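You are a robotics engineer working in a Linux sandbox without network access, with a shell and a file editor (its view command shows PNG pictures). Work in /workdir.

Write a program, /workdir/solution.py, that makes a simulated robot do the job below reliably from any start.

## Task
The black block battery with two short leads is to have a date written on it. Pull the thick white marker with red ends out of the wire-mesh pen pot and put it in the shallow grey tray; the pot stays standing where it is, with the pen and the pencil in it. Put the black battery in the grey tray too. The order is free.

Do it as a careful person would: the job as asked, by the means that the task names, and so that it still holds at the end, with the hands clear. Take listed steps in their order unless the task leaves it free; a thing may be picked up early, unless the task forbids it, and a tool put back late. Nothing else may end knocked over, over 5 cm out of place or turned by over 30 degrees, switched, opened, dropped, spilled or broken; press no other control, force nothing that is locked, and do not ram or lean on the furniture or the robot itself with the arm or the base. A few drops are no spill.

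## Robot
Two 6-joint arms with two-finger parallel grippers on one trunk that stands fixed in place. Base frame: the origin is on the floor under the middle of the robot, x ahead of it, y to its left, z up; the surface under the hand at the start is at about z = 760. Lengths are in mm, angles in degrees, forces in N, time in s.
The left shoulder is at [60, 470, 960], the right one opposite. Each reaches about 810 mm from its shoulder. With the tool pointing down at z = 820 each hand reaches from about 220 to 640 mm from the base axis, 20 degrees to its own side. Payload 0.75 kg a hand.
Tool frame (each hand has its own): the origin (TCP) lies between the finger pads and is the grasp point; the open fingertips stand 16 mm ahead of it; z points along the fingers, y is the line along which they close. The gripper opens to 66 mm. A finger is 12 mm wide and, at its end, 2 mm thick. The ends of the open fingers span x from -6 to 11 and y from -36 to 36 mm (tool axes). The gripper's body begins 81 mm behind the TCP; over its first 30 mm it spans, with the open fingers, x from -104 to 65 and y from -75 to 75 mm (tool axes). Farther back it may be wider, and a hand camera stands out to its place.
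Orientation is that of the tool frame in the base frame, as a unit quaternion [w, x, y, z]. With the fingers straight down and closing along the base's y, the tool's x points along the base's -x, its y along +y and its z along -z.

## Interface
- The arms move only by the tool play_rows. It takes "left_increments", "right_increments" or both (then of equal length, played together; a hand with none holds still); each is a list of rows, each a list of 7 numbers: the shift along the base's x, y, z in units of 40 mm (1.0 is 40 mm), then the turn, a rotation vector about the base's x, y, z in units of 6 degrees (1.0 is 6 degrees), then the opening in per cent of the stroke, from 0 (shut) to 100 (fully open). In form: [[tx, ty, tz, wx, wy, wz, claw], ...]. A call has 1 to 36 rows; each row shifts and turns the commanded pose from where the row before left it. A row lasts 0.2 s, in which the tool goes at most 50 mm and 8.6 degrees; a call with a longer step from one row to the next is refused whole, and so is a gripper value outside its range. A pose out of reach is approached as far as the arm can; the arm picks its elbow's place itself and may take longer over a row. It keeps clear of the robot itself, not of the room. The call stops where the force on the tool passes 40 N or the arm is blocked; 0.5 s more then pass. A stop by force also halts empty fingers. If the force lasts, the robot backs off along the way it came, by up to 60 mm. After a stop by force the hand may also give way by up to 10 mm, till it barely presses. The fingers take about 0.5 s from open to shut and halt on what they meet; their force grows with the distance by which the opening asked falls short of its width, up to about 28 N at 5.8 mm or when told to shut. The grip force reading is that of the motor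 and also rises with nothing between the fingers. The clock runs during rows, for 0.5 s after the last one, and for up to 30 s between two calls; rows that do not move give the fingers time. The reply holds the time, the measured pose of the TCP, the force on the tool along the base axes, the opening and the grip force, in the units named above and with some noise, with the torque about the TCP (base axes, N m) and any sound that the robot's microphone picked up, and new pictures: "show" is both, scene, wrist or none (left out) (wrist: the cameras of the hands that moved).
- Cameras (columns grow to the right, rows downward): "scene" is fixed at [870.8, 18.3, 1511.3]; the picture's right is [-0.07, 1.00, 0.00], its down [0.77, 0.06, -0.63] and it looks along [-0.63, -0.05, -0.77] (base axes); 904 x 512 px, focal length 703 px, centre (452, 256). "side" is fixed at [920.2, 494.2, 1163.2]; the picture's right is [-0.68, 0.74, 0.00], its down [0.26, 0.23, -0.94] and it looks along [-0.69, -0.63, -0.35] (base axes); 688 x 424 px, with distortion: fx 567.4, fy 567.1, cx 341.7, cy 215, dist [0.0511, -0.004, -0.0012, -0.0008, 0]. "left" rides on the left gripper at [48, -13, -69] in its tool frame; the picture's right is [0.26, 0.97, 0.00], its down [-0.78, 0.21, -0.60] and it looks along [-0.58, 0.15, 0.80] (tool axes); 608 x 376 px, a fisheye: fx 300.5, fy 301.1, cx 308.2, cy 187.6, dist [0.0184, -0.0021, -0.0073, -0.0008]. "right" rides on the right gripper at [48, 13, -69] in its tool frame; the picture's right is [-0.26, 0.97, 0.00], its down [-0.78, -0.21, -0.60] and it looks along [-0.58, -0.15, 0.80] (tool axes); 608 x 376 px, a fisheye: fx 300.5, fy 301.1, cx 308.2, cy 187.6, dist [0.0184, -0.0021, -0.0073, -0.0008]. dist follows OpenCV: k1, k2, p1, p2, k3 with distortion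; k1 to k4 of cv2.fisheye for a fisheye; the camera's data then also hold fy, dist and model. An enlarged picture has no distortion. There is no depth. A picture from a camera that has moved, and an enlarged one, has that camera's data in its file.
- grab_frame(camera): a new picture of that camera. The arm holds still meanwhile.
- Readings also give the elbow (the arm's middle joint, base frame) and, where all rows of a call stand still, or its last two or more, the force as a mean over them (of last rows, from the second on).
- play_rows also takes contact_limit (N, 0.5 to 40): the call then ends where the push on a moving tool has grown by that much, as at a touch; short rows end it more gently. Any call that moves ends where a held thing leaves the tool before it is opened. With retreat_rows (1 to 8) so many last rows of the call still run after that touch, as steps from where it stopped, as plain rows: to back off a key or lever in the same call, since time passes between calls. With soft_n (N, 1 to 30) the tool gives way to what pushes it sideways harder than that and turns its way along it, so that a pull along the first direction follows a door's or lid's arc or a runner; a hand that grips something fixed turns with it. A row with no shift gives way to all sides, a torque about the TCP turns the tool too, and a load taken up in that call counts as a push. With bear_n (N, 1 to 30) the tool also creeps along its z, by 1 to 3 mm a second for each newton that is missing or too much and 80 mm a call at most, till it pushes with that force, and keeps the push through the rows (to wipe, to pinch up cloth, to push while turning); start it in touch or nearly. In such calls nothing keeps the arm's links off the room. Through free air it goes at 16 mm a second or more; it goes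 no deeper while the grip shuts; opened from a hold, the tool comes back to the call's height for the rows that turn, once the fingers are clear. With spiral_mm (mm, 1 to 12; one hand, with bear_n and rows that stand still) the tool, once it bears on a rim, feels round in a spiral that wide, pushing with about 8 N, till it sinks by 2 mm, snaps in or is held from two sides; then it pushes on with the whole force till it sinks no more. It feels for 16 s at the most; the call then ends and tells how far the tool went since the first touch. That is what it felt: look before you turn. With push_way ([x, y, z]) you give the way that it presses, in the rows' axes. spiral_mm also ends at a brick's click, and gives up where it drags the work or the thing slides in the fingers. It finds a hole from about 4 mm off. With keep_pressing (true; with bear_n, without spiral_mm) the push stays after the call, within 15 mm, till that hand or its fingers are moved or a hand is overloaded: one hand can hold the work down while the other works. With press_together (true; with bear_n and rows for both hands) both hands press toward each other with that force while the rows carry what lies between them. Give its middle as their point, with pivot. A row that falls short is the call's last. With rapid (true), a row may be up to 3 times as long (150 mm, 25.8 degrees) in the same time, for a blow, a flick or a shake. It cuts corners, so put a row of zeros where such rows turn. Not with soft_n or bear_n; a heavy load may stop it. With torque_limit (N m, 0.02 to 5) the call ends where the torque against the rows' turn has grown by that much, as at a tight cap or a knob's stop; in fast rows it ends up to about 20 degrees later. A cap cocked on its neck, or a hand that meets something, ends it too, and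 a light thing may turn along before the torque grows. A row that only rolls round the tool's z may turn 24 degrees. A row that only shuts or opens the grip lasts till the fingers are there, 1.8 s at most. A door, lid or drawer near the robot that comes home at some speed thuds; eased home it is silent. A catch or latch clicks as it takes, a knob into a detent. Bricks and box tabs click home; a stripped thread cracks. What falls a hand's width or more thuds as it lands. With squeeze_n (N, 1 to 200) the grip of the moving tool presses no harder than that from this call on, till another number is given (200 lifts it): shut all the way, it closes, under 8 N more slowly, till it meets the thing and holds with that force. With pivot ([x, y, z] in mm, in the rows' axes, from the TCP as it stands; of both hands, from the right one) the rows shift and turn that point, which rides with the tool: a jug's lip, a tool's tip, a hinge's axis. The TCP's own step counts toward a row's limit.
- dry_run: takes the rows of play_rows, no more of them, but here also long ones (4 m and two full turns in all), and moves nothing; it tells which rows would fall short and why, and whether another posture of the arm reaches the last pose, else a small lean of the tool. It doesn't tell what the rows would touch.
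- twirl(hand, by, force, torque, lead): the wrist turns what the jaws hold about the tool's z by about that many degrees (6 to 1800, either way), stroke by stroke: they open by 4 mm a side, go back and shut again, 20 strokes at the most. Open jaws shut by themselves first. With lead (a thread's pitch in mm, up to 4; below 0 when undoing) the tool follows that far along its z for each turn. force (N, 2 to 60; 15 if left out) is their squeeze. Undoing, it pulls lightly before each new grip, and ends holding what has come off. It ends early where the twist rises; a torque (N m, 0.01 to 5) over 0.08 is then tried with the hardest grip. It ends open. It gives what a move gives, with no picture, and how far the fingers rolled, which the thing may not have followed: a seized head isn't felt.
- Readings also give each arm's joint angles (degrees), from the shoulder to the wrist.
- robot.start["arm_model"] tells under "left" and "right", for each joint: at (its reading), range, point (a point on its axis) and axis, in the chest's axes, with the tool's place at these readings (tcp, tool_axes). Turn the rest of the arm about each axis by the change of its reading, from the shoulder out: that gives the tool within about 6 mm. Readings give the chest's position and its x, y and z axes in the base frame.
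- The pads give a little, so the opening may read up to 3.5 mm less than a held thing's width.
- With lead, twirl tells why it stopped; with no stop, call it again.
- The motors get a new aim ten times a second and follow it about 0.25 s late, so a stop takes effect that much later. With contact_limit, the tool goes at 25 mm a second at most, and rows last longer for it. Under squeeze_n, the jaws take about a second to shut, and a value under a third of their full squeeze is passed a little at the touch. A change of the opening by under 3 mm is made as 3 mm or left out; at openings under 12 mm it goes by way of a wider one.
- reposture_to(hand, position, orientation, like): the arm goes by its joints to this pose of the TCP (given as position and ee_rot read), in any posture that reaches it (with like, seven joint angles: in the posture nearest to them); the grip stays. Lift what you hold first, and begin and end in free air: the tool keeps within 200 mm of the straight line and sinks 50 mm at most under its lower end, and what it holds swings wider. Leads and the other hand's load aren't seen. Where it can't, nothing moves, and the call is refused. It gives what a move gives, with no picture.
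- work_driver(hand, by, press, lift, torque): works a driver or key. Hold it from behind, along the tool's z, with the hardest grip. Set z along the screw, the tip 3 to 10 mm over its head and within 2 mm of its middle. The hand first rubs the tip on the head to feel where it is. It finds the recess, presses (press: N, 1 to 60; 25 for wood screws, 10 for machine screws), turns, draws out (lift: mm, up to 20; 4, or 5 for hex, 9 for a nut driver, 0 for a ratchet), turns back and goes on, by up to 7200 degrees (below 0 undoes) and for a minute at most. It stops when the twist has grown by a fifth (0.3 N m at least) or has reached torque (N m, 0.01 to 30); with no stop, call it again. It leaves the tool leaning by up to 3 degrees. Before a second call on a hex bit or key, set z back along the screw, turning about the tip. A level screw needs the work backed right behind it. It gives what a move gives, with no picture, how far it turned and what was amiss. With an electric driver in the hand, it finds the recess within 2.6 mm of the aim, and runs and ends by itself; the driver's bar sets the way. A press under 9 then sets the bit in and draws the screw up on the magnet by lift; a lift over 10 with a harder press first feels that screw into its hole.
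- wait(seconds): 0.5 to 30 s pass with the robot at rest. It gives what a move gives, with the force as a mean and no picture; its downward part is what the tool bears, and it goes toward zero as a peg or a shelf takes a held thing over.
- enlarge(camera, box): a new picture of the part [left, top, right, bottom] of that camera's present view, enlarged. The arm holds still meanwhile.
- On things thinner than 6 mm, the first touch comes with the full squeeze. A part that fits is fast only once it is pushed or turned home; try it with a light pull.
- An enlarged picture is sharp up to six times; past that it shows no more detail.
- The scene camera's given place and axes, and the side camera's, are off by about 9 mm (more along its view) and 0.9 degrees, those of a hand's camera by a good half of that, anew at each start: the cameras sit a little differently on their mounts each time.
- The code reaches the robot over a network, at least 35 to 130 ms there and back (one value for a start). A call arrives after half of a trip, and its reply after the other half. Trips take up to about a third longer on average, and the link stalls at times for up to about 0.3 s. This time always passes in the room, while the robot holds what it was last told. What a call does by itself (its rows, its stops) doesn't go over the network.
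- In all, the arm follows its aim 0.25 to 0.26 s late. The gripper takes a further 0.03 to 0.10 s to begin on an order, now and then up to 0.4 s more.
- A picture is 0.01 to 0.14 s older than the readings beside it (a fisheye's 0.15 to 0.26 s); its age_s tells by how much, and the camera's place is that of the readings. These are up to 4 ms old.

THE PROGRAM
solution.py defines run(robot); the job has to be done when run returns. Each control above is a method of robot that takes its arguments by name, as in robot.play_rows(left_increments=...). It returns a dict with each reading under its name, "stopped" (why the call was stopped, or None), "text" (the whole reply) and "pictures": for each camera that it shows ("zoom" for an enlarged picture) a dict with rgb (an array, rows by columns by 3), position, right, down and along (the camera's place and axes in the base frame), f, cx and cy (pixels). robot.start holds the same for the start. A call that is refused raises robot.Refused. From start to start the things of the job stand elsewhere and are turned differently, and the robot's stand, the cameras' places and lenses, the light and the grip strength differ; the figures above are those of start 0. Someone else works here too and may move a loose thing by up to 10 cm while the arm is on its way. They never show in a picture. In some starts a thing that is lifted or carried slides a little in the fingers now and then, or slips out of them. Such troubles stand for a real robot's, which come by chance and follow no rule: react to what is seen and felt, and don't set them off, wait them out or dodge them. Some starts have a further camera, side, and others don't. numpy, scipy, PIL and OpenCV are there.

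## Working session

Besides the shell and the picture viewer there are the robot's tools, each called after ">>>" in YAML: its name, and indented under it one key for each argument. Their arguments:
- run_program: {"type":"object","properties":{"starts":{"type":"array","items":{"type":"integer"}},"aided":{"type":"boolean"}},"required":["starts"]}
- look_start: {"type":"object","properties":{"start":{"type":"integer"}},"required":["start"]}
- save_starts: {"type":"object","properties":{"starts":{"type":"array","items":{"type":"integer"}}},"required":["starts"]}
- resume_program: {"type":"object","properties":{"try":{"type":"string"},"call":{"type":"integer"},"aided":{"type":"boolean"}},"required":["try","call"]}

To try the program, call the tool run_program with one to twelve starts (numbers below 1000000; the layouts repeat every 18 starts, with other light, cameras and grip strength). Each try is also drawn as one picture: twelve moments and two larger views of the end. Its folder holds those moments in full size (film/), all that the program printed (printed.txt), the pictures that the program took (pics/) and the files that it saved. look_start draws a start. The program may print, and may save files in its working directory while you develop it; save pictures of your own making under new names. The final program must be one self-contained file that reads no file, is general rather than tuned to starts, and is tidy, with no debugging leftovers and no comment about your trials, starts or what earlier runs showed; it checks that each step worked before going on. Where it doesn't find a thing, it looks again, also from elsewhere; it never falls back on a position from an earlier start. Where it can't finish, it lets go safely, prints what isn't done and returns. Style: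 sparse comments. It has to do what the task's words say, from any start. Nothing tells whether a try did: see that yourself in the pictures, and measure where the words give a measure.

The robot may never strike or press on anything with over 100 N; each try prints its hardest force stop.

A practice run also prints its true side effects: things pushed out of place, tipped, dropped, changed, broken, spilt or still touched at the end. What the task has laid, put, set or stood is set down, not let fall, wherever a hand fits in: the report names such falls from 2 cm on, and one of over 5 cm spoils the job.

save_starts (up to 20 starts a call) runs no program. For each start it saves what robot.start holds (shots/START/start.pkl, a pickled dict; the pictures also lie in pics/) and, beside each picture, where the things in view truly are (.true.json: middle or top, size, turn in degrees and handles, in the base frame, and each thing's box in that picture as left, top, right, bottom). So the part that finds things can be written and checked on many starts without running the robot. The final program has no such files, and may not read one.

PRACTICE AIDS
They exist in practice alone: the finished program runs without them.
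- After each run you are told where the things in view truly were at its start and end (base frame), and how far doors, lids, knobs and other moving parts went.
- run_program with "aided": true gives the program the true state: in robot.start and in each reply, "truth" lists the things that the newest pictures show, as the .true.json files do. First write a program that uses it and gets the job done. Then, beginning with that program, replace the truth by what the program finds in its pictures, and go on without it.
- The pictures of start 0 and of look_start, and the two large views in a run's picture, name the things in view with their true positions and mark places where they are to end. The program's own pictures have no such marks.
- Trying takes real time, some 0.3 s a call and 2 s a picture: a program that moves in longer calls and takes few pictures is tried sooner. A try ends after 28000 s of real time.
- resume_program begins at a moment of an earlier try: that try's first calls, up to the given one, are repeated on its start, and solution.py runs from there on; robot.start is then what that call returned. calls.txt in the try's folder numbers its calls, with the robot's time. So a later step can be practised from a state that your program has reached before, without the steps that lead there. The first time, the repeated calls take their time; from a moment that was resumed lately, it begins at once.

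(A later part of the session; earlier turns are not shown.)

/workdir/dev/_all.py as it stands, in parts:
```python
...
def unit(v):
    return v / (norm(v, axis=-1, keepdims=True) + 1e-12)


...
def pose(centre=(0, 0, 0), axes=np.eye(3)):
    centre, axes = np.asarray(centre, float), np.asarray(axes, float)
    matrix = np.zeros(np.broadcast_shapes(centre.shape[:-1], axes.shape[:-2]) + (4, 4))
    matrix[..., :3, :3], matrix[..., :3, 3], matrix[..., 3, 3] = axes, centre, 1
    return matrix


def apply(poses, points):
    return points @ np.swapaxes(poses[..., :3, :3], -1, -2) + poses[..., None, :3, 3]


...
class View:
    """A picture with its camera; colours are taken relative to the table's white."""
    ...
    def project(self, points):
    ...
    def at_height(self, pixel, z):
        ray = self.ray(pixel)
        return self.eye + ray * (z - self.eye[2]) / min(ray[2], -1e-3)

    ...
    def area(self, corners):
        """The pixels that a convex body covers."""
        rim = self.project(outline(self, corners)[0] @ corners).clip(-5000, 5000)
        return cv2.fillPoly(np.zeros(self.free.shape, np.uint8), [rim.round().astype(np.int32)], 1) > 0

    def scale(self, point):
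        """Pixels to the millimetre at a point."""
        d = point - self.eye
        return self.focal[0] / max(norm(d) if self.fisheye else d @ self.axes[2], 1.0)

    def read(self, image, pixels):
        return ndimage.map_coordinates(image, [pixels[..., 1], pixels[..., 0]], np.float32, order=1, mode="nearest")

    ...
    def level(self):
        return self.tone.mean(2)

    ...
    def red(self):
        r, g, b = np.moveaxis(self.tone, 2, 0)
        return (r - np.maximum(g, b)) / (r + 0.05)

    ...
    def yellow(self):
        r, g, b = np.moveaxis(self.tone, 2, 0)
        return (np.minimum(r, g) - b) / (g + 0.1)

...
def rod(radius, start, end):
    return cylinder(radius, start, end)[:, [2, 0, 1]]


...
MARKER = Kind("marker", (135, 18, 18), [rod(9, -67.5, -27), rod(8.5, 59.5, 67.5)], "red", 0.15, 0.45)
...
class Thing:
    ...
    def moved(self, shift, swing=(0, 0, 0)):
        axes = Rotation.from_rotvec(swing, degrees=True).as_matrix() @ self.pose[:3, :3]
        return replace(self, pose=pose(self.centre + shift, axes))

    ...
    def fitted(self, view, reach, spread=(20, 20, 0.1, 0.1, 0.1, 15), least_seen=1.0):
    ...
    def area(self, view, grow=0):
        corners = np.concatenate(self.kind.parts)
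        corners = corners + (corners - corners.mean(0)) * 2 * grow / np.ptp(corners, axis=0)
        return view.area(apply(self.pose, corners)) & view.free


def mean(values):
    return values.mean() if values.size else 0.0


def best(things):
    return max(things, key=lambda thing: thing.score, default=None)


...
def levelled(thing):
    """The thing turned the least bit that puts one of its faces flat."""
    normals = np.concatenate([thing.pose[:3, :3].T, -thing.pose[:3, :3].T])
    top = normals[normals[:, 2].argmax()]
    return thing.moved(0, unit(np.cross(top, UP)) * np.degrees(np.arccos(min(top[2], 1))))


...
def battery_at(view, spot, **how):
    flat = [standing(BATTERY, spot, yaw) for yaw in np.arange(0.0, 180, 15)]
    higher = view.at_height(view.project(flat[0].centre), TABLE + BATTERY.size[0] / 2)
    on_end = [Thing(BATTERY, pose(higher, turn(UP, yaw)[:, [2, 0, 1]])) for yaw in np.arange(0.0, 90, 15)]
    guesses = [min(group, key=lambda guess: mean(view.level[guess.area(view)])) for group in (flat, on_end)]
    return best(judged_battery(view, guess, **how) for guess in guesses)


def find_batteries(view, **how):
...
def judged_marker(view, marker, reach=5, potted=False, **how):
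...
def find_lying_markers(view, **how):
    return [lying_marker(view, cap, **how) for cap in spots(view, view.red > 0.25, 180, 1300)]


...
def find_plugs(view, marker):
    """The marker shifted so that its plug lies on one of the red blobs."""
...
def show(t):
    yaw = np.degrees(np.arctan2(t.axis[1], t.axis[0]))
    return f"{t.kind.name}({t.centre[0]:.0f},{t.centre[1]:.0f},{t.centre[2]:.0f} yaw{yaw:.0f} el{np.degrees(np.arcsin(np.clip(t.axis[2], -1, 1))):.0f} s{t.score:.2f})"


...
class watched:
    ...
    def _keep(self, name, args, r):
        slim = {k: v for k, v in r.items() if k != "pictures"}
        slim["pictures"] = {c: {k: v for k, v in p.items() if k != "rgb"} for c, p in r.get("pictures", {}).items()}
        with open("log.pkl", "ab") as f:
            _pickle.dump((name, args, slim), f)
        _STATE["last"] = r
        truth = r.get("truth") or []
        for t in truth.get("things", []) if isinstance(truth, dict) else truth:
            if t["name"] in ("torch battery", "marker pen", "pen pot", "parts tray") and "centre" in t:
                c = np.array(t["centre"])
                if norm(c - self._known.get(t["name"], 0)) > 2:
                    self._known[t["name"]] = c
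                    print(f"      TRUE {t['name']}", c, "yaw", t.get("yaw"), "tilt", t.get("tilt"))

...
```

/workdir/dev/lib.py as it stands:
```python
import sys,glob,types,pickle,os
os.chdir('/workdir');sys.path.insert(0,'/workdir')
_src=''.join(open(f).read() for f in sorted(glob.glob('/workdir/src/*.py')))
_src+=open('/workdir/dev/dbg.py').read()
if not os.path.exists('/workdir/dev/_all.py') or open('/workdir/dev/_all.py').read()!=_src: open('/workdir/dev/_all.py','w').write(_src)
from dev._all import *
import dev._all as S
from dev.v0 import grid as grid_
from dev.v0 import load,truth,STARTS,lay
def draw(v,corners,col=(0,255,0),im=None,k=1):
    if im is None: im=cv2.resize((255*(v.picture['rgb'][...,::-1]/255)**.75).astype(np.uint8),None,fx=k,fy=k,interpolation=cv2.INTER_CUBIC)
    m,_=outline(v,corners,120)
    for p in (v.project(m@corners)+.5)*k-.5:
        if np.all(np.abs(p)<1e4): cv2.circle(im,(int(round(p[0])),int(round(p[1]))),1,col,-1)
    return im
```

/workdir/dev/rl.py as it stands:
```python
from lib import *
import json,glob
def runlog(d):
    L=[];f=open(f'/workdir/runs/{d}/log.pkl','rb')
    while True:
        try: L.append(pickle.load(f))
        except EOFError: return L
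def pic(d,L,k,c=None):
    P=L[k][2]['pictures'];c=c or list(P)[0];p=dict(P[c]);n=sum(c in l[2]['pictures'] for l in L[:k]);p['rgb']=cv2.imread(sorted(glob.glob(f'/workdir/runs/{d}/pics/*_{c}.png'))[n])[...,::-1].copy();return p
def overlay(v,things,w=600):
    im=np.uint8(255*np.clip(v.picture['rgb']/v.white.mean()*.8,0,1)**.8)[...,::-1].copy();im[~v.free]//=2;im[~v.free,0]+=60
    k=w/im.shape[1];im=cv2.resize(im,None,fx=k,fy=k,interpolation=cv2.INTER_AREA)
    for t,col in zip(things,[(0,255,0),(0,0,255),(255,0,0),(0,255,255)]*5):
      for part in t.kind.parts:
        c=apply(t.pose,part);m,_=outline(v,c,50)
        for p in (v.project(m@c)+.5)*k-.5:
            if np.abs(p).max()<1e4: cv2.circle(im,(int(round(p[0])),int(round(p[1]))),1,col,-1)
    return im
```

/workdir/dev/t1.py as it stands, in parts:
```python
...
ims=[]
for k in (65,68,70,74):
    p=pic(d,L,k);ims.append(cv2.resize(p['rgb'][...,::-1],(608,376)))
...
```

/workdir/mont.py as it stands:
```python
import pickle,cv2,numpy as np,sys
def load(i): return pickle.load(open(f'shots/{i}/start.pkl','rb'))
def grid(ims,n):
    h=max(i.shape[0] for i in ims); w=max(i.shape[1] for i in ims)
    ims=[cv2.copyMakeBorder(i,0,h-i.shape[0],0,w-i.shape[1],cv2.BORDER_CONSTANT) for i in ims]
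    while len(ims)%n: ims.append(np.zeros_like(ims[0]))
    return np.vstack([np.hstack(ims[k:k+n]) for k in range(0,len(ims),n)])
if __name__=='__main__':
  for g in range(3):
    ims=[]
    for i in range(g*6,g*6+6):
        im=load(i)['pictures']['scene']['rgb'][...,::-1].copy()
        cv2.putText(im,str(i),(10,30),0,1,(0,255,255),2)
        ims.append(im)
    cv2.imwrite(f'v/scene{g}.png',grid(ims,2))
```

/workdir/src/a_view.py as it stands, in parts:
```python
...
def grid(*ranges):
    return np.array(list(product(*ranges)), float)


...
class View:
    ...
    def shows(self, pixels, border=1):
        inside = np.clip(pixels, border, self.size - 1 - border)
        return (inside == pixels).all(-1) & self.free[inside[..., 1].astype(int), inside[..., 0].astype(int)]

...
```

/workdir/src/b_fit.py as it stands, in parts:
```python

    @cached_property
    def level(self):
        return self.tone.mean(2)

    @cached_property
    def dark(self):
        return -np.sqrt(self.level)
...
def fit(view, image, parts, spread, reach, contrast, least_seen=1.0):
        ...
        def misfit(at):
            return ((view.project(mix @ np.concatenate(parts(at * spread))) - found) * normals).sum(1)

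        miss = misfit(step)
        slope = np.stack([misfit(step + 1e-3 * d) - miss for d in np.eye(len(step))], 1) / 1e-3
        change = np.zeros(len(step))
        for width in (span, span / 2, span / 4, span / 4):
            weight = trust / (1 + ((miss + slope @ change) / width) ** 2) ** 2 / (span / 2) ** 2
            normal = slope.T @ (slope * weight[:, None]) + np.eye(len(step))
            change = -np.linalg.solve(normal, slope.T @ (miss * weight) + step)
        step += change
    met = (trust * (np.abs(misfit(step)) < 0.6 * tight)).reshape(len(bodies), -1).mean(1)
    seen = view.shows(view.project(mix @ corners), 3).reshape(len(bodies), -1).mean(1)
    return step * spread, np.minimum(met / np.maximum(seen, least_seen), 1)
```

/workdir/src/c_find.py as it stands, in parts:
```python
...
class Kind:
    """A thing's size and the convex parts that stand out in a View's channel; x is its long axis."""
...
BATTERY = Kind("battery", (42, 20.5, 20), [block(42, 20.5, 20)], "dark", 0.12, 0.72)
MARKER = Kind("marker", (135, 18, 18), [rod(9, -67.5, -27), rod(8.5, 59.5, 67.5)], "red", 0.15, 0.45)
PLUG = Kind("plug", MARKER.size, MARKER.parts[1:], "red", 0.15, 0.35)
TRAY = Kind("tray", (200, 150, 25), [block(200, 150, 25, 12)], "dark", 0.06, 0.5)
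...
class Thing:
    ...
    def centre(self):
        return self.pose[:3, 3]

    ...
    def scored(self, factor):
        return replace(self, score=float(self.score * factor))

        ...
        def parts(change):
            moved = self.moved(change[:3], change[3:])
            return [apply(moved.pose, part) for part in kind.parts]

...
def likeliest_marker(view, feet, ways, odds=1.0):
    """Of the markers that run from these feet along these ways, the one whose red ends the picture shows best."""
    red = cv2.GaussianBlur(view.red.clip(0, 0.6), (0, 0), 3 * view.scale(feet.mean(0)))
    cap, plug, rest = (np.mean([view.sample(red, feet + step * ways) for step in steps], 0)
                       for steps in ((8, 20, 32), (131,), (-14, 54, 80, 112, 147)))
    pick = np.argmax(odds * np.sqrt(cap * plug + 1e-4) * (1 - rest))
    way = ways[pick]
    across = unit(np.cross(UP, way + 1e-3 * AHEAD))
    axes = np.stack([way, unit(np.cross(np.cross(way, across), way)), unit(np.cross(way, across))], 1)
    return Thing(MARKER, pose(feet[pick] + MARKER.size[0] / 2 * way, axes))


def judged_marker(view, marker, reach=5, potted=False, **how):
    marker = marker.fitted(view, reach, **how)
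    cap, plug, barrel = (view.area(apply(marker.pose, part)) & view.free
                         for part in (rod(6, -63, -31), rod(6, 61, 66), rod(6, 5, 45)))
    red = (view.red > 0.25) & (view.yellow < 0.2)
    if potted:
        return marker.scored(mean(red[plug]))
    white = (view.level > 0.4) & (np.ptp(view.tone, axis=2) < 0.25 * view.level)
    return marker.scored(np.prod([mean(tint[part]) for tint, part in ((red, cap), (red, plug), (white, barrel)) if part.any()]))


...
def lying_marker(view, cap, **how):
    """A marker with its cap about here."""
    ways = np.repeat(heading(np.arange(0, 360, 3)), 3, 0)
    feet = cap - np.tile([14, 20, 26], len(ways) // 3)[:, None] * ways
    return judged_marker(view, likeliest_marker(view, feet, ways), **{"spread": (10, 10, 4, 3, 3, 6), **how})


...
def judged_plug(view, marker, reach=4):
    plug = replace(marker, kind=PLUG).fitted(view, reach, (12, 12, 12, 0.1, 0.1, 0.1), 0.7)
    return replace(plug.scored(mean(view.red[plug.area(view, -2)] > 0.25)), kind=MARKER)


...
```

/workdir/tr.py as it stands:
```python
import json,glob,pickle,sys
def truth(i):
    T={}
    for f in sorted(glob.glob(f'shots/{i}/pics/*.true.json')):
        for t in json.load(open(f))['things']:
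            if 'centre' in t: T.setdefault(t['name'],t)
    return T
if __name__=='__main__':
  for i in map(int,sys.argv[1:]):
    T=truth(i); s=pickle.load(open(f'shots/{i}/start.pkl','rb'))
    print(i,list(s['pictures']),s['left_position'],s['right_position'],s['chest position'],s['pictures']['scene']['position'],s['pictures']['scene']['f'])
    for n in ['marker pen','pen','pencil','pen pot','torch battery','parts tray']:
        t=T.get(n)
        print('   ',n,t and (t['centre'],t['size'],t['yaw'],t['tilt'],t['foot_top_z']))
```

View /workdir/v/t1.png

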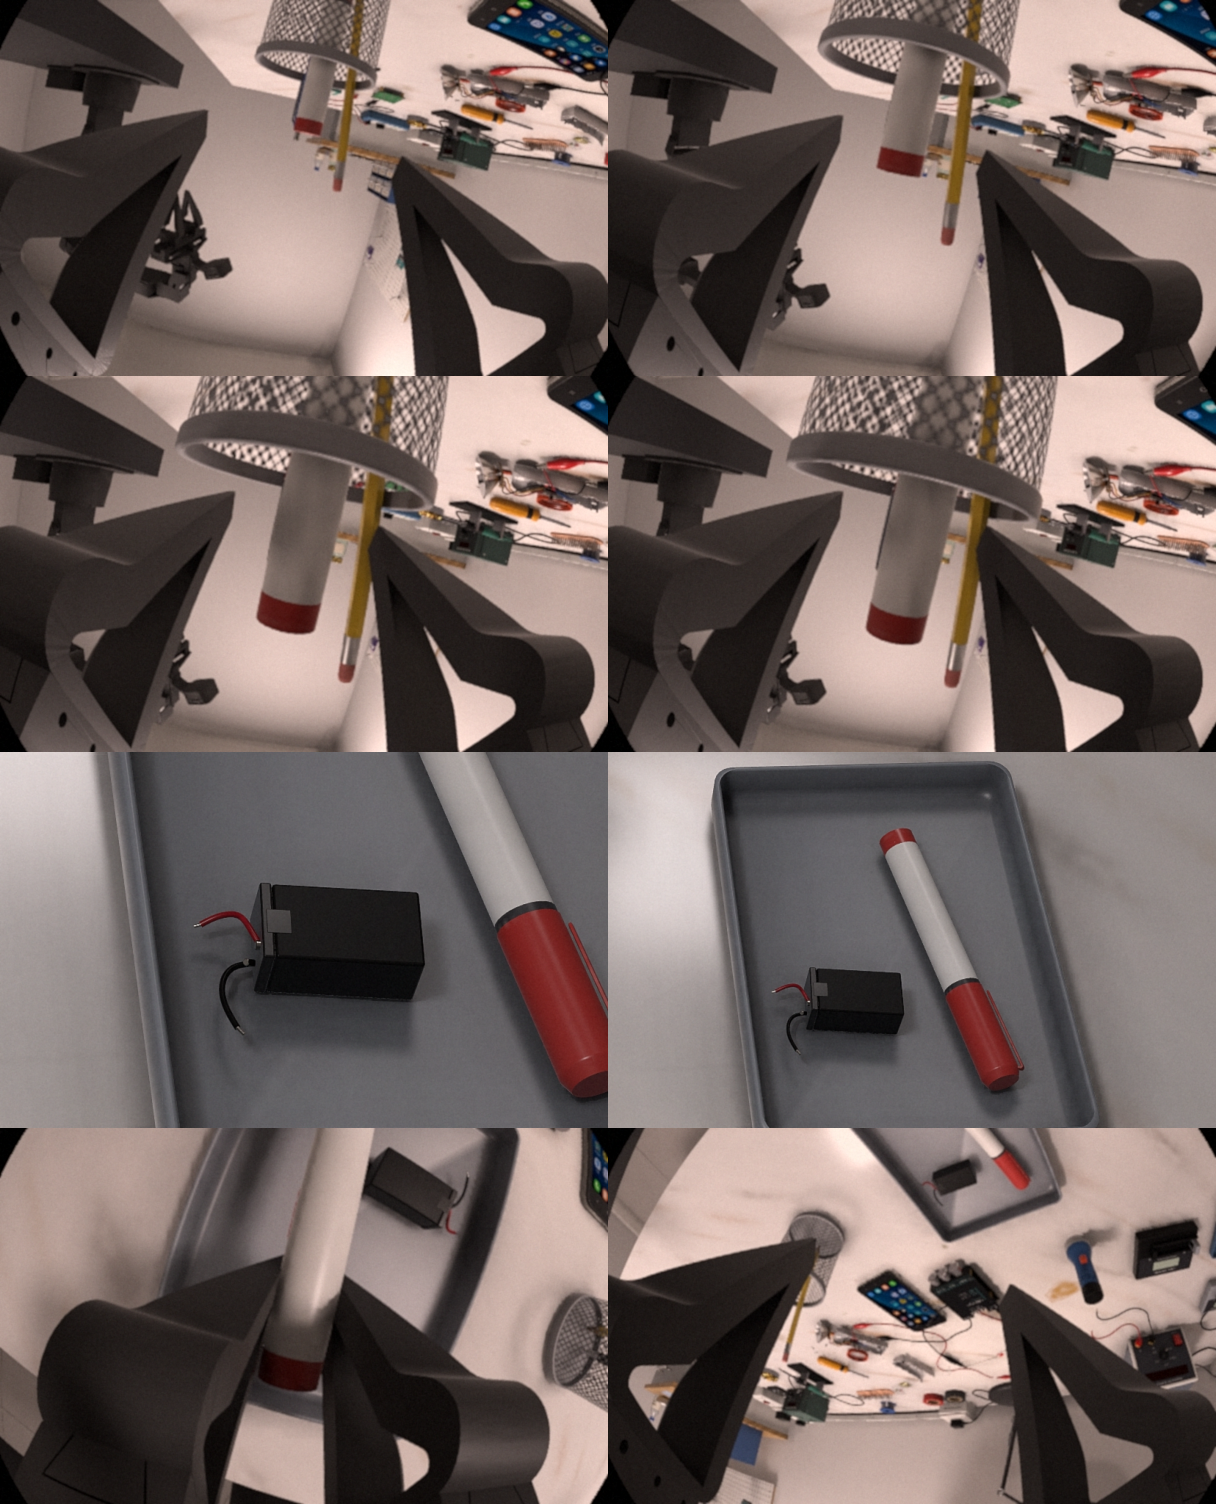

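```bash
cd /workdir && cat > dev/t2.py <<'E'
from rl import *
d='010_start0';L=runlog(d)
v=View(pic(d,L,92));ims=[]
z=View(pic(d,L,95),v.white)
g=best(find_lying_markers(v));print(show(g));m=judged_marker(z,g,spread=(6,6,4,3,3,4));print(show(m),show(g.fitted(z,5,spread=(6,6,4,3,3,4))))
for part in (rod(6, -63, -31), rod(6, 61, 66), rod(6, 5, 45)):
    a=z.area(apply(m.pose,part));print(z.tone[a].mean(0),z.red[a].mean(),z.yellow[a].mean(),np.percentile(z.level[a],[10,50,90]))
ims.append(overlay(z,[m,g]))
z=View(pic(d,L,94),v.white)
g=best(find_batteries(v));b=battery_at(z,g.centre);print(show(g),show(b),show(b.fitted(z,5)))
ims.append(overlay(z,[b]))
print(z.level[b.area(z,-2)].mean(),z.level[b.area(z,12)&~b.area(z,3)].mean())
for k in (70,74):
    h=View(pic(d,L,k));print(h.white)
    mk=Thing(MARKER,pose([474,-35,832],np.array([[0,0,1],[0,1,0],[-1,0,0]]).T))
    p=best(find_plugs(h,mk));print(show(p));ims.append(overlay(h,[p]))
cv2.imwrite('v/t2.png',grid_(ims,2))
E
cd dev && grep -n "def grid" -A8 v0.py; python t2.py
```

```text
marker(426,196,771 yaw-162 el1 s0.34)
marker(426,196,769 yaw-162 el2 s0.27) marker(426,196,769 yaw-162 el2 s0.53)
[0.7418588  0.26950753 0.26161763] 0.5981955 0.022147505 [0.36638487 0.42363    0.48242664]
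[0.67167926 0.46531075 0.47418618] 0.24498089 -0.02142097 [0.39136623 0.60985649 0.6344803 ]
[0.97549224 0.98745954 0.9854012 ] -0.012969328 -0.009184293 [0.91513397 0.9896751  1.04210675]
battery(462,152,770 yaw91 el-0 s0.85) battery(462,153,770 yaw91 el-0 s0.66) battery(462,153,770 yaw91 el-0 s0.67)
0.15295678 0.5311991
[207.11316 180.32681 171.45125]
marker(476,-36,834 yaw1 el90 s0.51)
[205.64714 179.12416 170.33458]
marker(476,-37,834 yaw-5 el90 s0.47)
```

View /workdir/v/t2.png

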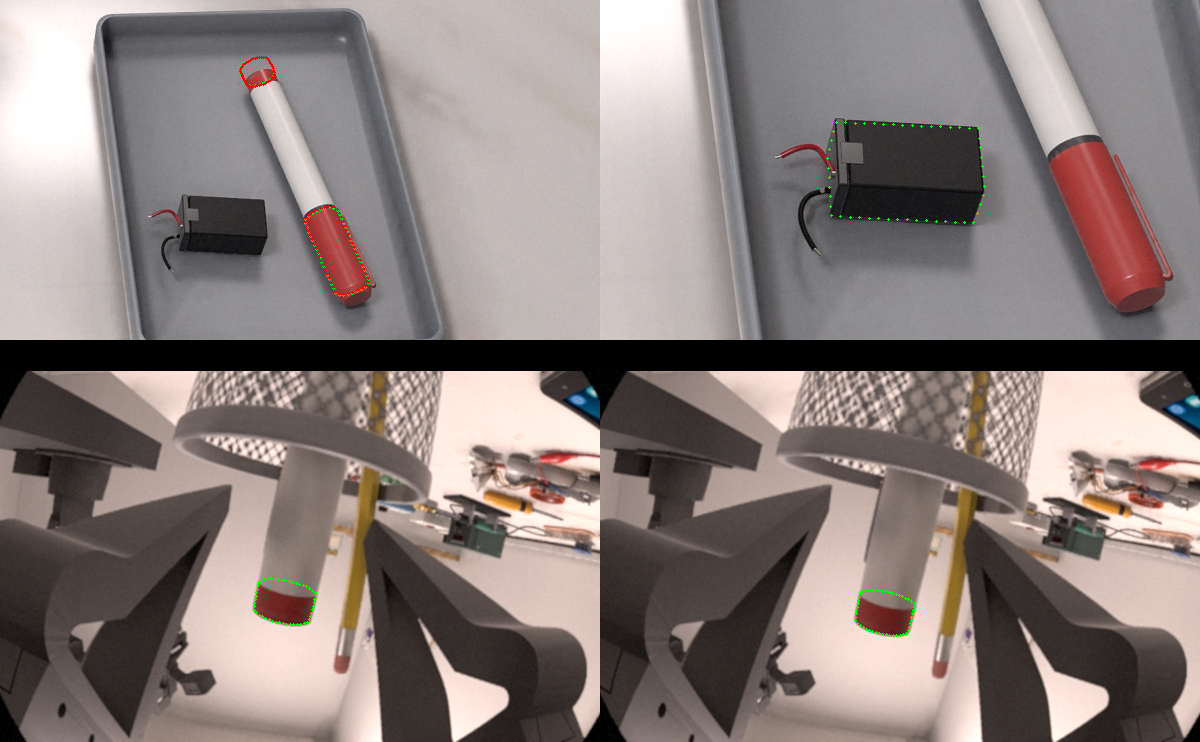

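```bash
cd /workdir && cat > dev/t3.py <<'E'
from rl import *
d='010_start0';L=runlog(d)
v=View(pic(d,L,92));ims=[]
z=View(pic(d,L,95),v.white);print(z.size,z.scale(np.array([426,196,772])))
g=best(find_lying_markers(v));m=judged_marker(z,g,spread=(6,6,4,3,3,4))
m=levelled(m.moved(z.at_height(z.project(m.centre),773)-m.centre))
ax=m.axis*(1,1,0);ax=unit(ax);ray=unit(m.centre-z.eye);ac=unit(np.cross(ray,ax));nz=np.cross(ax,ac)
print('axis vs ray',np.degrees(np.arccos(ax@ray)))
K=7
P=m.centre+np.arange(-85,85,1/K)[None,:,None]*ax+np.arange(-16,16,1/K)[:,None,None]*ac
px=z.project(P).astype(np.float32)
im=cv2.remap(z.picture['rgb'],px,None,cv2.INTER_LINEAR)[...,::-1].copy()
for x in range(-80,81,10): cv2.line(im,((x+85)*K,0),((x+85)*K,12),(0,255,0)); cv2.putText(im,str(x),((x+85)*K,24),0,.4,(0,255,0))
cv2.imwrite('v/t3.png',im)
lev=z.read(z.level,px);red=z.read(z.red,px)
for x in (-55,-40,0,20,40,57,59):
    c=(red if x<-30 or x>55 else lev)[:,(x+85)*K-2:(x+85)*K+3].mean(1);gr=np.gradient(c);print(x,gr.argmax()/K-16,gr.argmin()/K-16,(gr.argmin()-gr.argmax())/K)
c=red[14*K:18*K].mean(0);print(np.nonzero(np.diff(c>0.3))[0]/K-85)
print([t for t in L[0][2]['truth'] if t['name'] in('marker pen','torch battery')] if isinstance(L[0][2]['truth'],list) else L[0][2]['truth'].keys())
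E
cd dev; python t3.py
```

```text
[904 512] 2.8419187658212537
axis vs ray 65.38544695952976
-55 -9.571428571428571 8.142857142857142 17.714285714285715
-40 -9.714285714285715 10.428571428571427 20.142857142857142
0 -8.428571428571429 8.428571428571427 16.857142857142858
20 -8.142857142857142 8.714285714285715 16.857142857142858
40 -7.857142857142858 9.0 16.857142857142858
57 -7.571428571428571 9.142857142857142 16.714285714285715
59 -7.428571428571429 9.142857142857142 16.571428571428573
[-77.         -23.85714286  56.71428571  64.71428571]
[{'name': 'marker pen', 'centre': [472.0, -33.0, 831.0], 'size': [135.0, 20.0, 18.0], 'yaw': 17.0, 'tilt': 90, 'foot_top_z': [764.0, 899.0]}, {'name': 'torch battery', 'centre': [502.0, -193.0, 770.0], 'size': [58.0, 41.0, 20.0], 'yaw': -13.0, 'tilt': 0, 'foot_top_z': [760.0, 780.0]}]
```

View /workdir/v/t3.png

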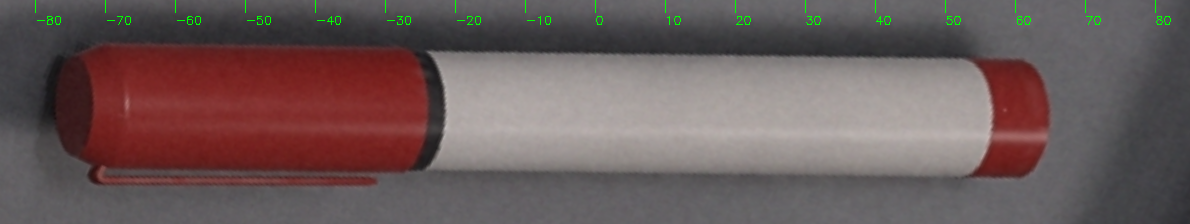

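```bash
cd /workdir && grep -n "parts tray" runs/010_start0/printed.txt; sed -n '/^\[81\] travel/,/^\[95\]/p' runs/010_start0/printed.txt | cut -c1-220; sed -n '/^\[65\] plan/,/^\[81\]/p' runs/010_start0/printed.txt | cut -c1-220
```

```text
4:      TRUE parts tray [439. 168. 772.] yaw 7.0 tilt 0
148:      TRUE parts tray [437. 176. 772.] yaw 6.0 tilt 0
[81] travel left [ 477.  -39. 1005.] [399. 184. 831.] 1298.0 ([[598.0, 232.0, 918.0]], 0)
      TRUE marker pen [443. 194. 854.] yaw 11.0 tilt 113
   [82] t127.8 left at [396.5 187.2 856.7] err [-2.9  3.5 25.6] [ 0.   3.7 -2.9] F [9.5, -9.0, -4.0] w 12.9 sl 68.0 
      TRUE marker pen [447. 191. 845.] yaw 14.0 tilt 115
   [83] t129.2 left at [400.7 182.8 844.2] err [ 1.3 -0.9 13.1] [-0.7 -1.   0.1] F [2.1, -2.7, 6.4] w 12.9 sl 63.0 
      TRUE marker pen [445. 192. 831.] yaw 14.0 tilt 115
   [84] t130.2 left at [398.9 183.7 830.8] err [-0.5 -0.  -0.3] [-0.1 -0.2 -0.1] F [-0.7, 2.4, 4.1] w 12.9 sl 62.0 
[85] tray tray(440,175,772 yaw8 el0 s1.00) [-4.2  4.1 -1. ] [ 0.1 -0.1  0.5]
[85] goal [395. 187. 781.] [437. 199. 776.] z [ 0.39  0.11 -0.91] 49.0
      TRUE marker pen [442. 196. 824.] yaw 14.0 tilt 114
   [86] t132.1 left at [395.7 187.7 824. ] err [0.6 0.3 0.9] [0.3 0.2 0.2] F [2.0, -1.9, 5.7] w 12.9 sl 61.0 
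      TRUE marker pen [441. 196. 806.] yaw 14.0 tilt 115
   [87] t133.5 left at [395.  187.4 805.3] err [-0.1 -0.   0.2] [-0.2 -0.2 -0.1] F [2.8, -2.2, 5.2] w 12.9 sl 54.0 
      TRUE marker pen [441. 195. 781.] yaw 14.0 tilt 115
   [88] t135.6 left at [394.6 187.1 778.5] err [-0.5 -0.3  4.4] [-0.  -0.3 -0.3] F [-2.3, 2.0, 2.1] w 12.9 sl 48.0 stopped in row 5 (left hand): the force on the tool changed by as much as was asked; the commanded pose n
[88] above -2.6
      TRUE marker pen [437. 204. 773.] yaw 17.0 tilt 144
      TRUE torch battery [476. 149. 774.] yaw -89.0 tilt 0
      TRUE parts tray [437. 176. 772.] yaw 6.0 tilt 0
   [89] t137.0 left at [394.7 186.9 778.8] err [ 0.1 -0.2  0.3] [-0.1  0.1 -0.2] F [-0.8, 1.6, 0.4] w 31.9 sl 48.0 
   [90] t139.0 left at [375.1 185.4 854.9] err [ -1.3   3.3 -11.9] [1.2 1.1 0.5] F [0.6, 0.8, -10.3] w 31.9 sl 72.0 
[90] travel left [375. 185. 855.] [ 302.  534. 1030.] 397.0 ([[338.0, 360.0, 942.0]], 0)
   [91] t146.5 left at [ 303.4  527.2 1045.2] err [ 1.8 -7.2 15.1] [2.1 2.8 0.3] F [-9.5, -2.3, -7.0] w 31.9 sl 72.0 
[95] seen scene tray(434,174,772 yaw7 el0 s0.66) pot(469,-56,809 yaw0 el0 s0.78) marker(426,196,769 yaw-162 el2 s0.27) battery(462,153,770 yaw91 el-0 s0.66)
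[65] plan left cost 31 38 tray [479. -41. 881.] z [-0.   -0.88 -0.47] y [ 1.  0. -0.]
   [66] t103.3 left at [480.1  25.4 915.9] err [ 0.9  0.4 -0.1] [-0.1  0.2 -0.4] F [-14.5, 10.8, 2.9] w 47.9 sl 67.0 
   [67] t104.5 left at [478.5  -4.5 898.6] err [-0.7  1.4 -1. ] [ 0. -0. -0.] F [-15.1, 11.6, 3.5] w 47.9 sl 68.0 
[68] track marker(478,-40,833 yaw71 el90 s1.00) [-1.6  4.7  1. ] [-0.  0. -0.]
[68] miss [ 0.3 -1.3 36.1]
   [69] t107.6 left at [477.7 -36.4 880.9] err [ 0.1  0.2 -0.9] [ 0.3 -0.  -0.2] F [-15.7, 13.1, 4.4] w 47.9 sl 62.0 
[70] track marker(477,-35,833 yaw65 el90 s0.51) [-0.8  4.7 -0.1] [-0.  0. -0.]
[70] miss [ 1.6 -1.  -4.5]
   [71] t109.7 left at [476.6 -35.2 877.9] err [-0.2 -3.3 -3.8] [0.2 0.4 0. ] F [-1.2, 1.9, 1.0] w 47.9 sl 62.0 stopped in row 2 (left hand): the force on the tool changed by as much as was asked; the commanded pose now 
[72] track marker(477,-36,833 yaw65 el90 s0.48) [ 0.2 -0.4  0.2] [-0.  0.  0.]
[72] miss [-2.1  0.3 -4.4]
   [73] t111.7 left at [476.6 -34.2 877. ] err [-0.3 -1.9 -4.9] [ 0.2  0.3 -0.1] F [-2.6, 1.5, 1.3] w 47.9 sl 62.0 stopped in row 2 (left hand): the force on the tool changed by as much as was asked; the commanded pose n
[74] track marker(477,-36,833 yaw64 el90 s0.47) [ 0.  -0.2  0.2] [-0.  0. -0.]
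[74] miss [-3.6  0.3 -4. ]
   [75] t114.0 left at [476.5 -34.  876.7] err [-0.1  0.3 -0.4] [ 0.2  0.2 -0. ] F [-6.4, 5.8, 0.9] w 13.7 sl 62.0 
[75] width 13.7
      TRUE marker pen [470. -35. 832.] yaw -102.0 tilt 88
   [76] t115.5 left at [475.5 -36.1 880.1] err [ -0.5   1.9 -21.6] [1.3 1.4 0.2] F [0.8, -0.9, -8.7] w 12.9 sl 62.0 
      TRUE marker pen [473. -39. 858.] yaw -78.0 tilt 89
   [77] t116.9 left at [476.8 -38.7 906.5] err [ 0.8 -0.7  1.4] [-0.  -0.1 -0. ] F [6.4, -5.6, -7.1] w 12.9 sl 64.0 
      TRUE marker pen [473. -39. 882.] yaw -79.0 tilt 89
   [78] t118.3 left at [476.8 -38.9 930.3] err [ 0.8 -0.9 -1.2] [-0.1 -0.1  0. ] F [-0.5, 0.2, -8.0] w 12.9 sl 62.0 
      TRUE marker pen [474. -39. 907.] yaw -79.0 tilt 89
   [79] t119.7 left at [477.2 -39.4 954.6] err [ 1.2 -1.4 -0.7] [ 0.  -0.1  0.2] F [-1.6, -1.2, -7.7] w 12.9 sl 58.0 
      TRUE marker pen [472. -39. 932.] yaw -82.0 tilt 89
   [80] t121.1 left at [476.3 -39.7 980.2] err [ 0.3 -1.8  0.6] [-0.4  0.1 -0.4] F [-0.8, -1.2, -9.4] w 12.9 sl 53.0 
      TRUE marker pen [474. -38. 957.] yaw -83.0 tilt 89
   [81] t122.5 left at [ 477.3  -39.1 1005.2] err [ 1.3 -1.2  0. ] [0.1 0.3 0.1] F [-0.4, -0.6, -8.4] w 12.9 sl 47.0 
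[81] travel left [ 477.  -39. 1005.] [399. 184. 831.] 1298.0 ([[598.0, 232.0, 918.0]], 0)
```

```bash
cd /workdir && sed -n '1,/^\[32\]/p' runs/010_start0/printed.txt | cut -c1-220; ls runs/010_start0/film
```

```text
      TRUE marker pen [472. -33. 831.] yaw 17.0 tilt 90
      TRUE torch battery [ 502. -193.  770.] yaw -13.0 tilt 0
      TRUE pen pot [470. -50. 809.] yaw -90.0 tilt 0
      TRUE parts tray [439. 168. 772.] yaw 7.0 tilt 0
[3] seen scene tray(438,166,773 yaw7 el0 s0.66) pot(469,-56,809 yaw0 el0 s0.80) marker(471,-41,832 yaw70 el90 s0.61) battery(491,-207,770 yaw166 el-0 s0.66)
[5] seen side tray(454,176,772 yaw7 el0 s0.72) pot(485,-42,809 yaw9 el0 s0.91) battery(505,-193,770 yaw166 el0 s0.93)
[5] plan right cost 0 46 relay [ 491. -204.  779.] z [ 0.  0. -1.] y [0.24 0.97 0.  ]
[5] travel left [ 366.  202. 1033.] [ 302.  534. 1030.] 338.0 ([[334.0, 368.0, 1031.0]], 0)
   [6] t7.8 left at [ 302.9  534.8 1032.5] err [1.3 0.4 2.4] [-0.7  0.3  0.1] F [8.6, 1.6, 2.4] w 66.1 sl 81.0 
[6] travel right [ 385. -161.  982.] [ 477. -200.  889.] 191.0 ([[431.0, -181.0, 995.0]], 0)
   [7] t9.8 right at [ 476.3 -199.5  894.8] err [-0.3  0.6  5.8] [ 0.4 -0.5  0.7] F [1.7, 1.5, 5.9] w 66.1 sl 88.0 
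[8] mount right [-6.1 -5.8  8.9] 0.65
[8] seek battery(289,-381,774 yaw89 el0 s0.48) battery(510,26,768 yaw84 el-0 s0.05) battery(290,-381,774 yaw89 el0 s0.45) battery(500,-65,779 yaw-57 el90 s0.05) battery(511,13,782 yaw-25 el90 s0.02) battery(558,17,766 ya
[8] plan right cost 0 45 relay [ 494. -204.  786.] z [ 0.  0. -1.] y [0.27 0.96 0.  ]
   [9] t14.1 right at [ 491.4 -204.1  857.8] err [-2.6 -0.6 -3. ] [-0.4  0.6 -0.3] F [-11.9, -7.2, 2.0] w 47.9 sl 81.0 
   [10] t15.3 right at [ 496.1 -202.   829.6] err [2.1 1.5 3.8] [ 0.3 -0.6 -0.3] F [3.5, 2.0, 6.4] w 47.9 sl 86.0 
   [11] t16.3 right at [ 494.6 -203.5  826.2] err [0.6 0.  0.4] [ 0.1 -0.2 -0.3] F [2.1, 2.5, 4.8] w 47.9 sl 87.0 
[12] track battery(491,-201,775 yaw165 el-0 s0.71) [-0.7  2.1 -2.1] [-0.4 -0.2  0.3]
[12] miss [ 1.8  1.7 42.3]
   [13] t19.7 right at [ 493.1 -204.   783.9] err [-0.3 -2.6  0.3] [ 0.1 -0.  -0.1] F [3.6, 1.9, 3.9] w 47.9 sl 79.0 
   [14] t20.8 right at [ 491.8 -203.9  780.4] err [-1.6 -2.5 -3.2] [-0.1  0.4  0.1] F [7.2, 4.6, -0.4] w 47.9 sl 77.0 stopped in row 2 (right hand): the force on the tool changed by as much as was asked; the commanded po
[15] track battery(492,-201,773 yaw165 el2 s0.75) [ 1.2  0.  -2.1] [-0.1  2.3  0.1]
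[15] miss [-2.   3.2 -1.2]
   [16] t22.9 right at [ 493.5 -202.9  781.9] err [-1.1 -1.5  0.3] [0.1 0.1 0.1] F [2.0, 0.5, 0.9] w 47.9 sl 77.0 stopped in row 2 (right hand): the force on the tool changed by as much as was asked; the commanded pose n
[17] track battery(492,-200,773 yaw165 el2 s0.74) [0.1 0.3 0.2] [-0.2  1.8  0.1]
[17] miss [-0.7  2.1  0.2]
   [18] t25.1 right at [ 493.3 -202.9  781.8] err [-0.1  0.  -0.1] [0. 0. 0.] F [-1.5, -0.9, 0.3] w 21.0 sl 77.0 
[18] width 21.0
      TRUE torch battery [ 496. -198.  798.] yaw -13.0 tilt 2
   [19] t26.5 right at [ 488.5 -206.1  810.6] err [ -4.8  -3.2 -16.2] [-0.9  1.7 -0.1] F [1.3, 0.6, -9.3] w 21.0 sl 85.0 
      TRUE torch battery [ 503. -194.  814.] yaw -13.0 tilt 0
   [20] t27.5 right at [ 494.5 -202.7  825.9] err [ 1.2  0.2 -0.9] [-0.2  0.   0. ] F [3.0, 0.9, -8.0] w 21.0 sl 85.0 
[20] travel right [ 494. -203.  826.] [333.  12. 829.] 702.0 ([[334.0, -175.0, 827.0]], 0)
      TRUE torch battery [349.  13. 831.] yaw -66.0 tilt 2
   [21] t31.1 right at [338.8  13.7 848.7] err [ 6.2  1.3 19.6] [-2.1 -2.6  0.3] F [-11.3, -21.7, -1.5] w 21.0 sl 33.0 
      TRUE torch battery [341.  13. 809.] yaw -66.0 tilt 4
   [22] t32.5 right at [331.2  14.1 827.3] err [-1.4  1.7 -1.8] [-0.3 -0.2 -0.2] F [3.2, 5.6, 2.9] w 21.0 sl 40.0 
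[22] goal [333.  12. 779.] [332.  14. 770.] z [-0.  0. -1.] 43.0
      TRUE torch battery [343.  12. 805.] yaw -66.0 tilt 4
   [23] t33.5 right at [332.8  12.7 823.1] err [0.2 0.3 2. ] [ 0.4  0.2 -0.2] F [3.9, 7.5, 2.8] w 21.0 sl 43.0 
      TRUE torch battery [343.  12. 788.] yaw -66.0 tilt 4
   [24] t34.9 right at [332.8  12.9 805.8] err [0.2 0.5 2.7] [0.3 0.2 0.1] F [1.1, 1.2, 3.9] w 21.0 sl 44.0 
      TRUE torch battery [343.   8. 771.] yaw -66.0 tilt 3
   [25] t36.6 right at [333.2   9.1 788.9] err [ 0.6 -3.3 16.8] [-0.7  0.  -0. ] F [-6.1, -9.7, -1.8] w 21.0 sl 43.0 stopped in row 4 (right hand): the force on the tool changed by as much as was asked; the commanded pos
   [26] t38.0 right at [333.4  10.4 788.9] err [ 0.8 -2.  16.8] [-0.5 -0.1 -0. ] F [-6.8, -10.9, -1.4] w 21.0 sl 43.0 stopped in row 4 (right hand): the force on the tool changed by as much as was asked; the commanded po
[26] above 9.8
   [27] t39.8 right at [333.8   9.9 789. ] err [ 0.4 -0.5  0.1] [-0.1 -0.2  0. ] F [-7.2, -13.7, 0.1] w 35.0 sl 43.0 
   [28] t41.8 right at [333.7   9.1 861. ] err [  0.1  -1.3 -18. ] [-1.4  0.8 -0.1] F [-0.3, -0.6, -7.2] w 35.0 sl 32.0 
[28] travel right [334.   9. 861.] [ 302. -406. 1030.] 449.0 ([[318.0, -198.0, 946.0]], 0)
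   [29] t46.1 right at [ 304.8 -397.8 1054.3] err [ 3.2  7.8 24.2] [ 1.6  4.  -0.2] F [5.2, 2.9, -3.2] w 35.0 sl 67.0 
[32] seen scene tray(438,166,773 yaw7 el0 s0.67) pot(469,-56,809 yaw-0 el0 s0.80) marker(471,-41,832 yaw75 el90 s0.65) battery(330,7,770 yaw114 el-0 s0.92)
00_0s.png
01_14s.png
02_25s.png
03_42s.png
04_53s.png
05_72s.png
06_87s.png
07_100s.png
08_112s.png
09_136s.png
10_147s.png
11_168s.png
```

```bash
cd /workdir && python - <<'E'
import re
def sub(f,a,b):
    s=open(f).read(); assert s.count(a)==1,(f,a,s.count(a)); open(f,'w').write(s.replace(a,b))
sub('src/a_view.py','''    @cached_property
    def yellow(self):''','''    @cached_property
    def red_light(self):
        return self.red * (self.tone[..., 0] + 0.05)

    @cached_property
    def yellow(self):''')
sub('src/b_fit.py','np.abs(misfit(step)) < 0.6 * tight','np.abs(misfit(step)) < max(1.2, 0.7 * scale)')
sub('src/c_find.py','''MARKER = Kind("marker", (135, 18, 18), [rod(9, -67.5, -27), rod(8.5, 59.5, 67.5)], "red", 0.15, 0.45)
PLUG = Kind("plug", MARKER.size, MARKER.parts[1:], "red", 0.15, 0.35)''','''CAP = np.concatenate([rod(7, -67.5, -63), rod(9, -63, -20.5)])
MARKER = Kind("marker", (135, 17, 17), [CAP, rod(8.35, 60, 67.5)], "red_light", 0.08, 0.45)
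PLUG = replace(MARKER, parts=MARKER.parts[1:])''')
sub('src/c_find.py','''def judged_marker(view, marker, reach=5, potted=False, **how):
    marker = marker.fitted(view, reach, **how)
    cap, plug, barrel = (view.area(apply(marker.pose, part)) & view.free
                         for part in (rod(6, -63, -31), rod(6, 61, 66), rod(6, 5, 45)))
    red = (view.red > 0.25) & (view.yellow < 0.2)
    if potted:
        return marker.scored(mean(red[plug]))
    white = (view.level > 0.4) & (np.ptp(view.tone, axis=2) < 0.25 * view.level)
    return marker.scored(np.prod([mean(tint[part]) for tint, part in ((red, cap), (red, plug), (white, barrel)) if part.any()]))
''','''def tinted(view, tint, marker, start, end, unseen=1.0):
    """The share of a stretch of the marker's near side that has a tint."""
    side = unit(np.cross(marker.axis, view.eye - marker.centre))
    flank = grid(np.linspace(start, end, 6), (-4, 0, 4), [7.5]) @ [marker.axis, side, np.cross(side, marker.axis)]
    pixels = view.project(marker.centre + flank)
    pixels = pixels[view.shows(pixels)].round().astype(int)
    return tint[pixels[:, 1], pixels[:, 0]].mean() if len(pixels) else unseen


def judged_marker(view, marker, reach=5, potted=False, **how):
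    marker = marker.fitted(view, reach, **how)
    red = (view.red > 0.25) & (view.yellow < 0.2)
    if potted:
        return marker.scored(tinted(view, red, marker, 62, 66, 0))
    white = (view.level > 0.4) & (np.ptp(view.tone, axis=2) < 0.25 * view.level)
    return marker.scored(np.prod([tinted(view, tint, marker, *stretch)
                                  for tint, stretch in ((red, (-60, -26)), (white, (-10, 52)), (red, (62, 66)))]))
''')
sub('src/c_find.py','''replace(plug.scored(mean(view.red[plug.area(view, -2)] > 0.25)), kind=MARKER)''','''replace(plug.scored(tinted(view, view.red > 0.25, plug, 62, 66, 0)), kind=MARKER)''')
sub('src/c_find.py','((8, 20, 32), (131,), (-14, 54, 80, 112, 147))','((10, 23, 36), (131,), (-14, 60, 85, 112, 147))')
sub('src/c_find.py','np.tile([14, 20, 26]','np.tile([16, 23, 30]')
E
cd dev && python - <<'E'
s=open('t2.py').read().replace("for part in (rod(6, -63, -31), rod(6, 61, 66), rod(6, 5, 45)):","for part in ():").replace("for k in (70,74):","for k in (65,68,70,74):").replace("ims.append(overlay(h,[p]))","print(p.centre.round(1));ims.append(overlay(h,[p]))")
exec(s)
E
cat e1.py
```

```text
marker(426,196,771 yaw-162 el1 s0.34)
marker(426,196,769 yaw-162 el2 s0.27) marker(426,196,769 yaw-162 el2 s0.53)
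battery(462,152,770 yaw91 el-0 s0.85) battery(462,153,770 yaw91 el-0 s0.66) battery(462,153,770 yaw91 el-0 s0.67)
0.15295678 0.5311991
[232.09143 203.30319 193.21472]
marker(478,-45,833 yaw-68 el90 s1.00)
[478.1 -44.7 832.9]
[228.3954  200.0664  190.18747]
marker(477,-40,834 yaw84 el90 s1.00)
[476.5 -40.1 833.7]
[207.11316 180.32681 171.45125]
marker(476,-36,834 yaw1 el90 s0.51)
[475.8 -36.2 833.7]
[205.64714 179.12416 170.33458]
marker(476,-37,834 yaw-5 el90 s0.47)
[476.  -36.9 834.1]
from lib import *
import time
from multiprocessing import Pool
cv2.setNumThreads(1)
def tbat(T):
    t=T['torch battery'];return np.array(t['centre'])+turn(UP,t['yaw'])@[-8,-5,0]
def inpot(v):
    p=best(find_pots(v))
    return [marker_in_pot(v,p)] if p and p.score>.5 else []
NAMES=['tray','pot','bat','mark','lying']
def job(i):
    s=load(i);T=lay(i);out=[]
    for c in ['scene','side']:
        v=View(s['pictures'][c])
        for n,f,tc,ty in [('tray',find_trays,T['parts tray']['centre'],T['parts tray']['yaw']),('pot',find_pots,T['pen pot']['centre'],None),('bat',find_batteries,tbat(T),T['torch battery']['yaw']),('mark',inpot,T['marker pen']['centre'],None),('lying',find_lying_markers,np.zeros(3),None)]:
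            if len(sys.argv)>1 and n not in sys.argv[1:]: continue
            t0=time.time();r=f(v);dt=time.time()-t0
            lim=45 if c=='scene' else 70
            good=[x for x in r if np.linalg.norm((x.centre-tc)[:2])<lim];bad=[x for x in r if not any(x is g for g in good)]
            g=best(good);b=best(bad)
            ye=0 if g is None or ty is None else (np.degrees(np.arctan2(g.axis[1],g.axis[0]))-ty+90)%180-90
            if n=='mark' and g: ye=np.degrees(np.arccos(min(1,g.axis[2])))
            out.append((i,c,n,g.score if g else 0,b.score if b else 0,(g.centre-tc)[:2] if g else np.full(2,np.nan),ye,b.centre.round() if b else None,dt,g and g.pose,b and b.pose))
    return out
if __name__=='__main__':
    R=sum(Pool(2).map(job,STARTS),[]);pickle.dump(R,open('dev/e1.pkl','wb'))
    for n in NAMES:
        for c in ['scene','side']:
            r=[x for x in R if x[1]==c and x[2]==n]
            if not r: continue
            P=lambda a,q=[0,2,10,50,90,98,100]:np.nanpercentile(a,q).round(2)
            print(n,c,'good',P([x[3] for x in r]),'bad',P([x[4] for x in r],[50,90,98,100]),'err',P([np.linalg.norm(x[5]) for x in r],[50,90,100]),'yaw',P([abs(x[6]) for x in r],[50,90,100]),'t',P([x[8] for x in r],[50,100]))
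            print('   ',[(x[0],round(float(x[3]),2),round(float(x[4]),2),round(x[6])) for x in r if ((x[3]<x[4]+.15 or x[3]<.35 or abs(x[6])>8) if n!='lying' else x[4]>.5)][:25])Traceback (most recent call last):
  File "<stdin>", line 4, in <module>
  File "<stdin>", line 3, in sub
AssertionError: ('src/a_view.py', '    @cached_property\n    def yellow(self):', 0)
```

```bash
cd /workdir && grep -n -B2 -A3 "def yellow" src/a_view.py | cat -A | head; ls -la src
```

```text
total 76
drwxr-xr-x 2 agent agent  4096 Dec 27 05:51 .
drwxr-xr-x 9 agent agent  4096 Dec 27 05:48 ..
-rw-r--r-- 1 agent agent  5071 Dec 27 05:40 a_view.py
-rw-r--r-- 1 agent agent  4184 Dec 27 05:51 b_fit.py
-rw-r--r-- 1 agent agent 10919 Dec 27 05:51 c_find.py
-rw-r--r-- 1 agent agent 12104 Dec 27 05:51 d_arm.py
-rw-r--r-- 1 agent agent  8513 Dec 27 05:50 e_plan.py
-rw-r--r-- 1 agent agent 15311 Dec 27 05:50 f_job.py
```

```bash
cd /workdir && tail -5 src/a_view.py; echo ------; head -30 src/b_fit.py
```

```text
        return ndimage.map_coordinates(image, [pixels[..., 1], pixels[..., 0]], np.float32, order=1, mode="nearest")

    def sample(self, image, points):
        pixels = self.project(points)
        return self.read(image, pixels) * self.shows(pixels)
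------

    @cached_property
    def level(self):
        return self.tone.mean(2)

    @cached_property
    def dark(self):
        return -np.sqrt(self.level)

    @cached_property
    def bluish(self):
        soft = cv2.GaussianBlur(self.tone, (0, 0), 1.5)
        return np.log(soft[..., 2] / soft[..., 0])

    @cached_property
    def red(self):
        r, g, b = np.moveaxis(self.tone, 2, 0)
        return (r - np.maximum(g, b)) / (r + 0.05)

    @cached_property
    def yellow(self):
        r, g, b = np.moveaxis(self.tone, 2, 0)
        return (np.minimum(r, g) - b) / (g + 0.1)

    @cached_property
    def blue(self):
        r, g, b = np.moveaxis(self.tone, 2, 0)
        return (b - np.maximum(r, g)) / (b + 0.1)
```

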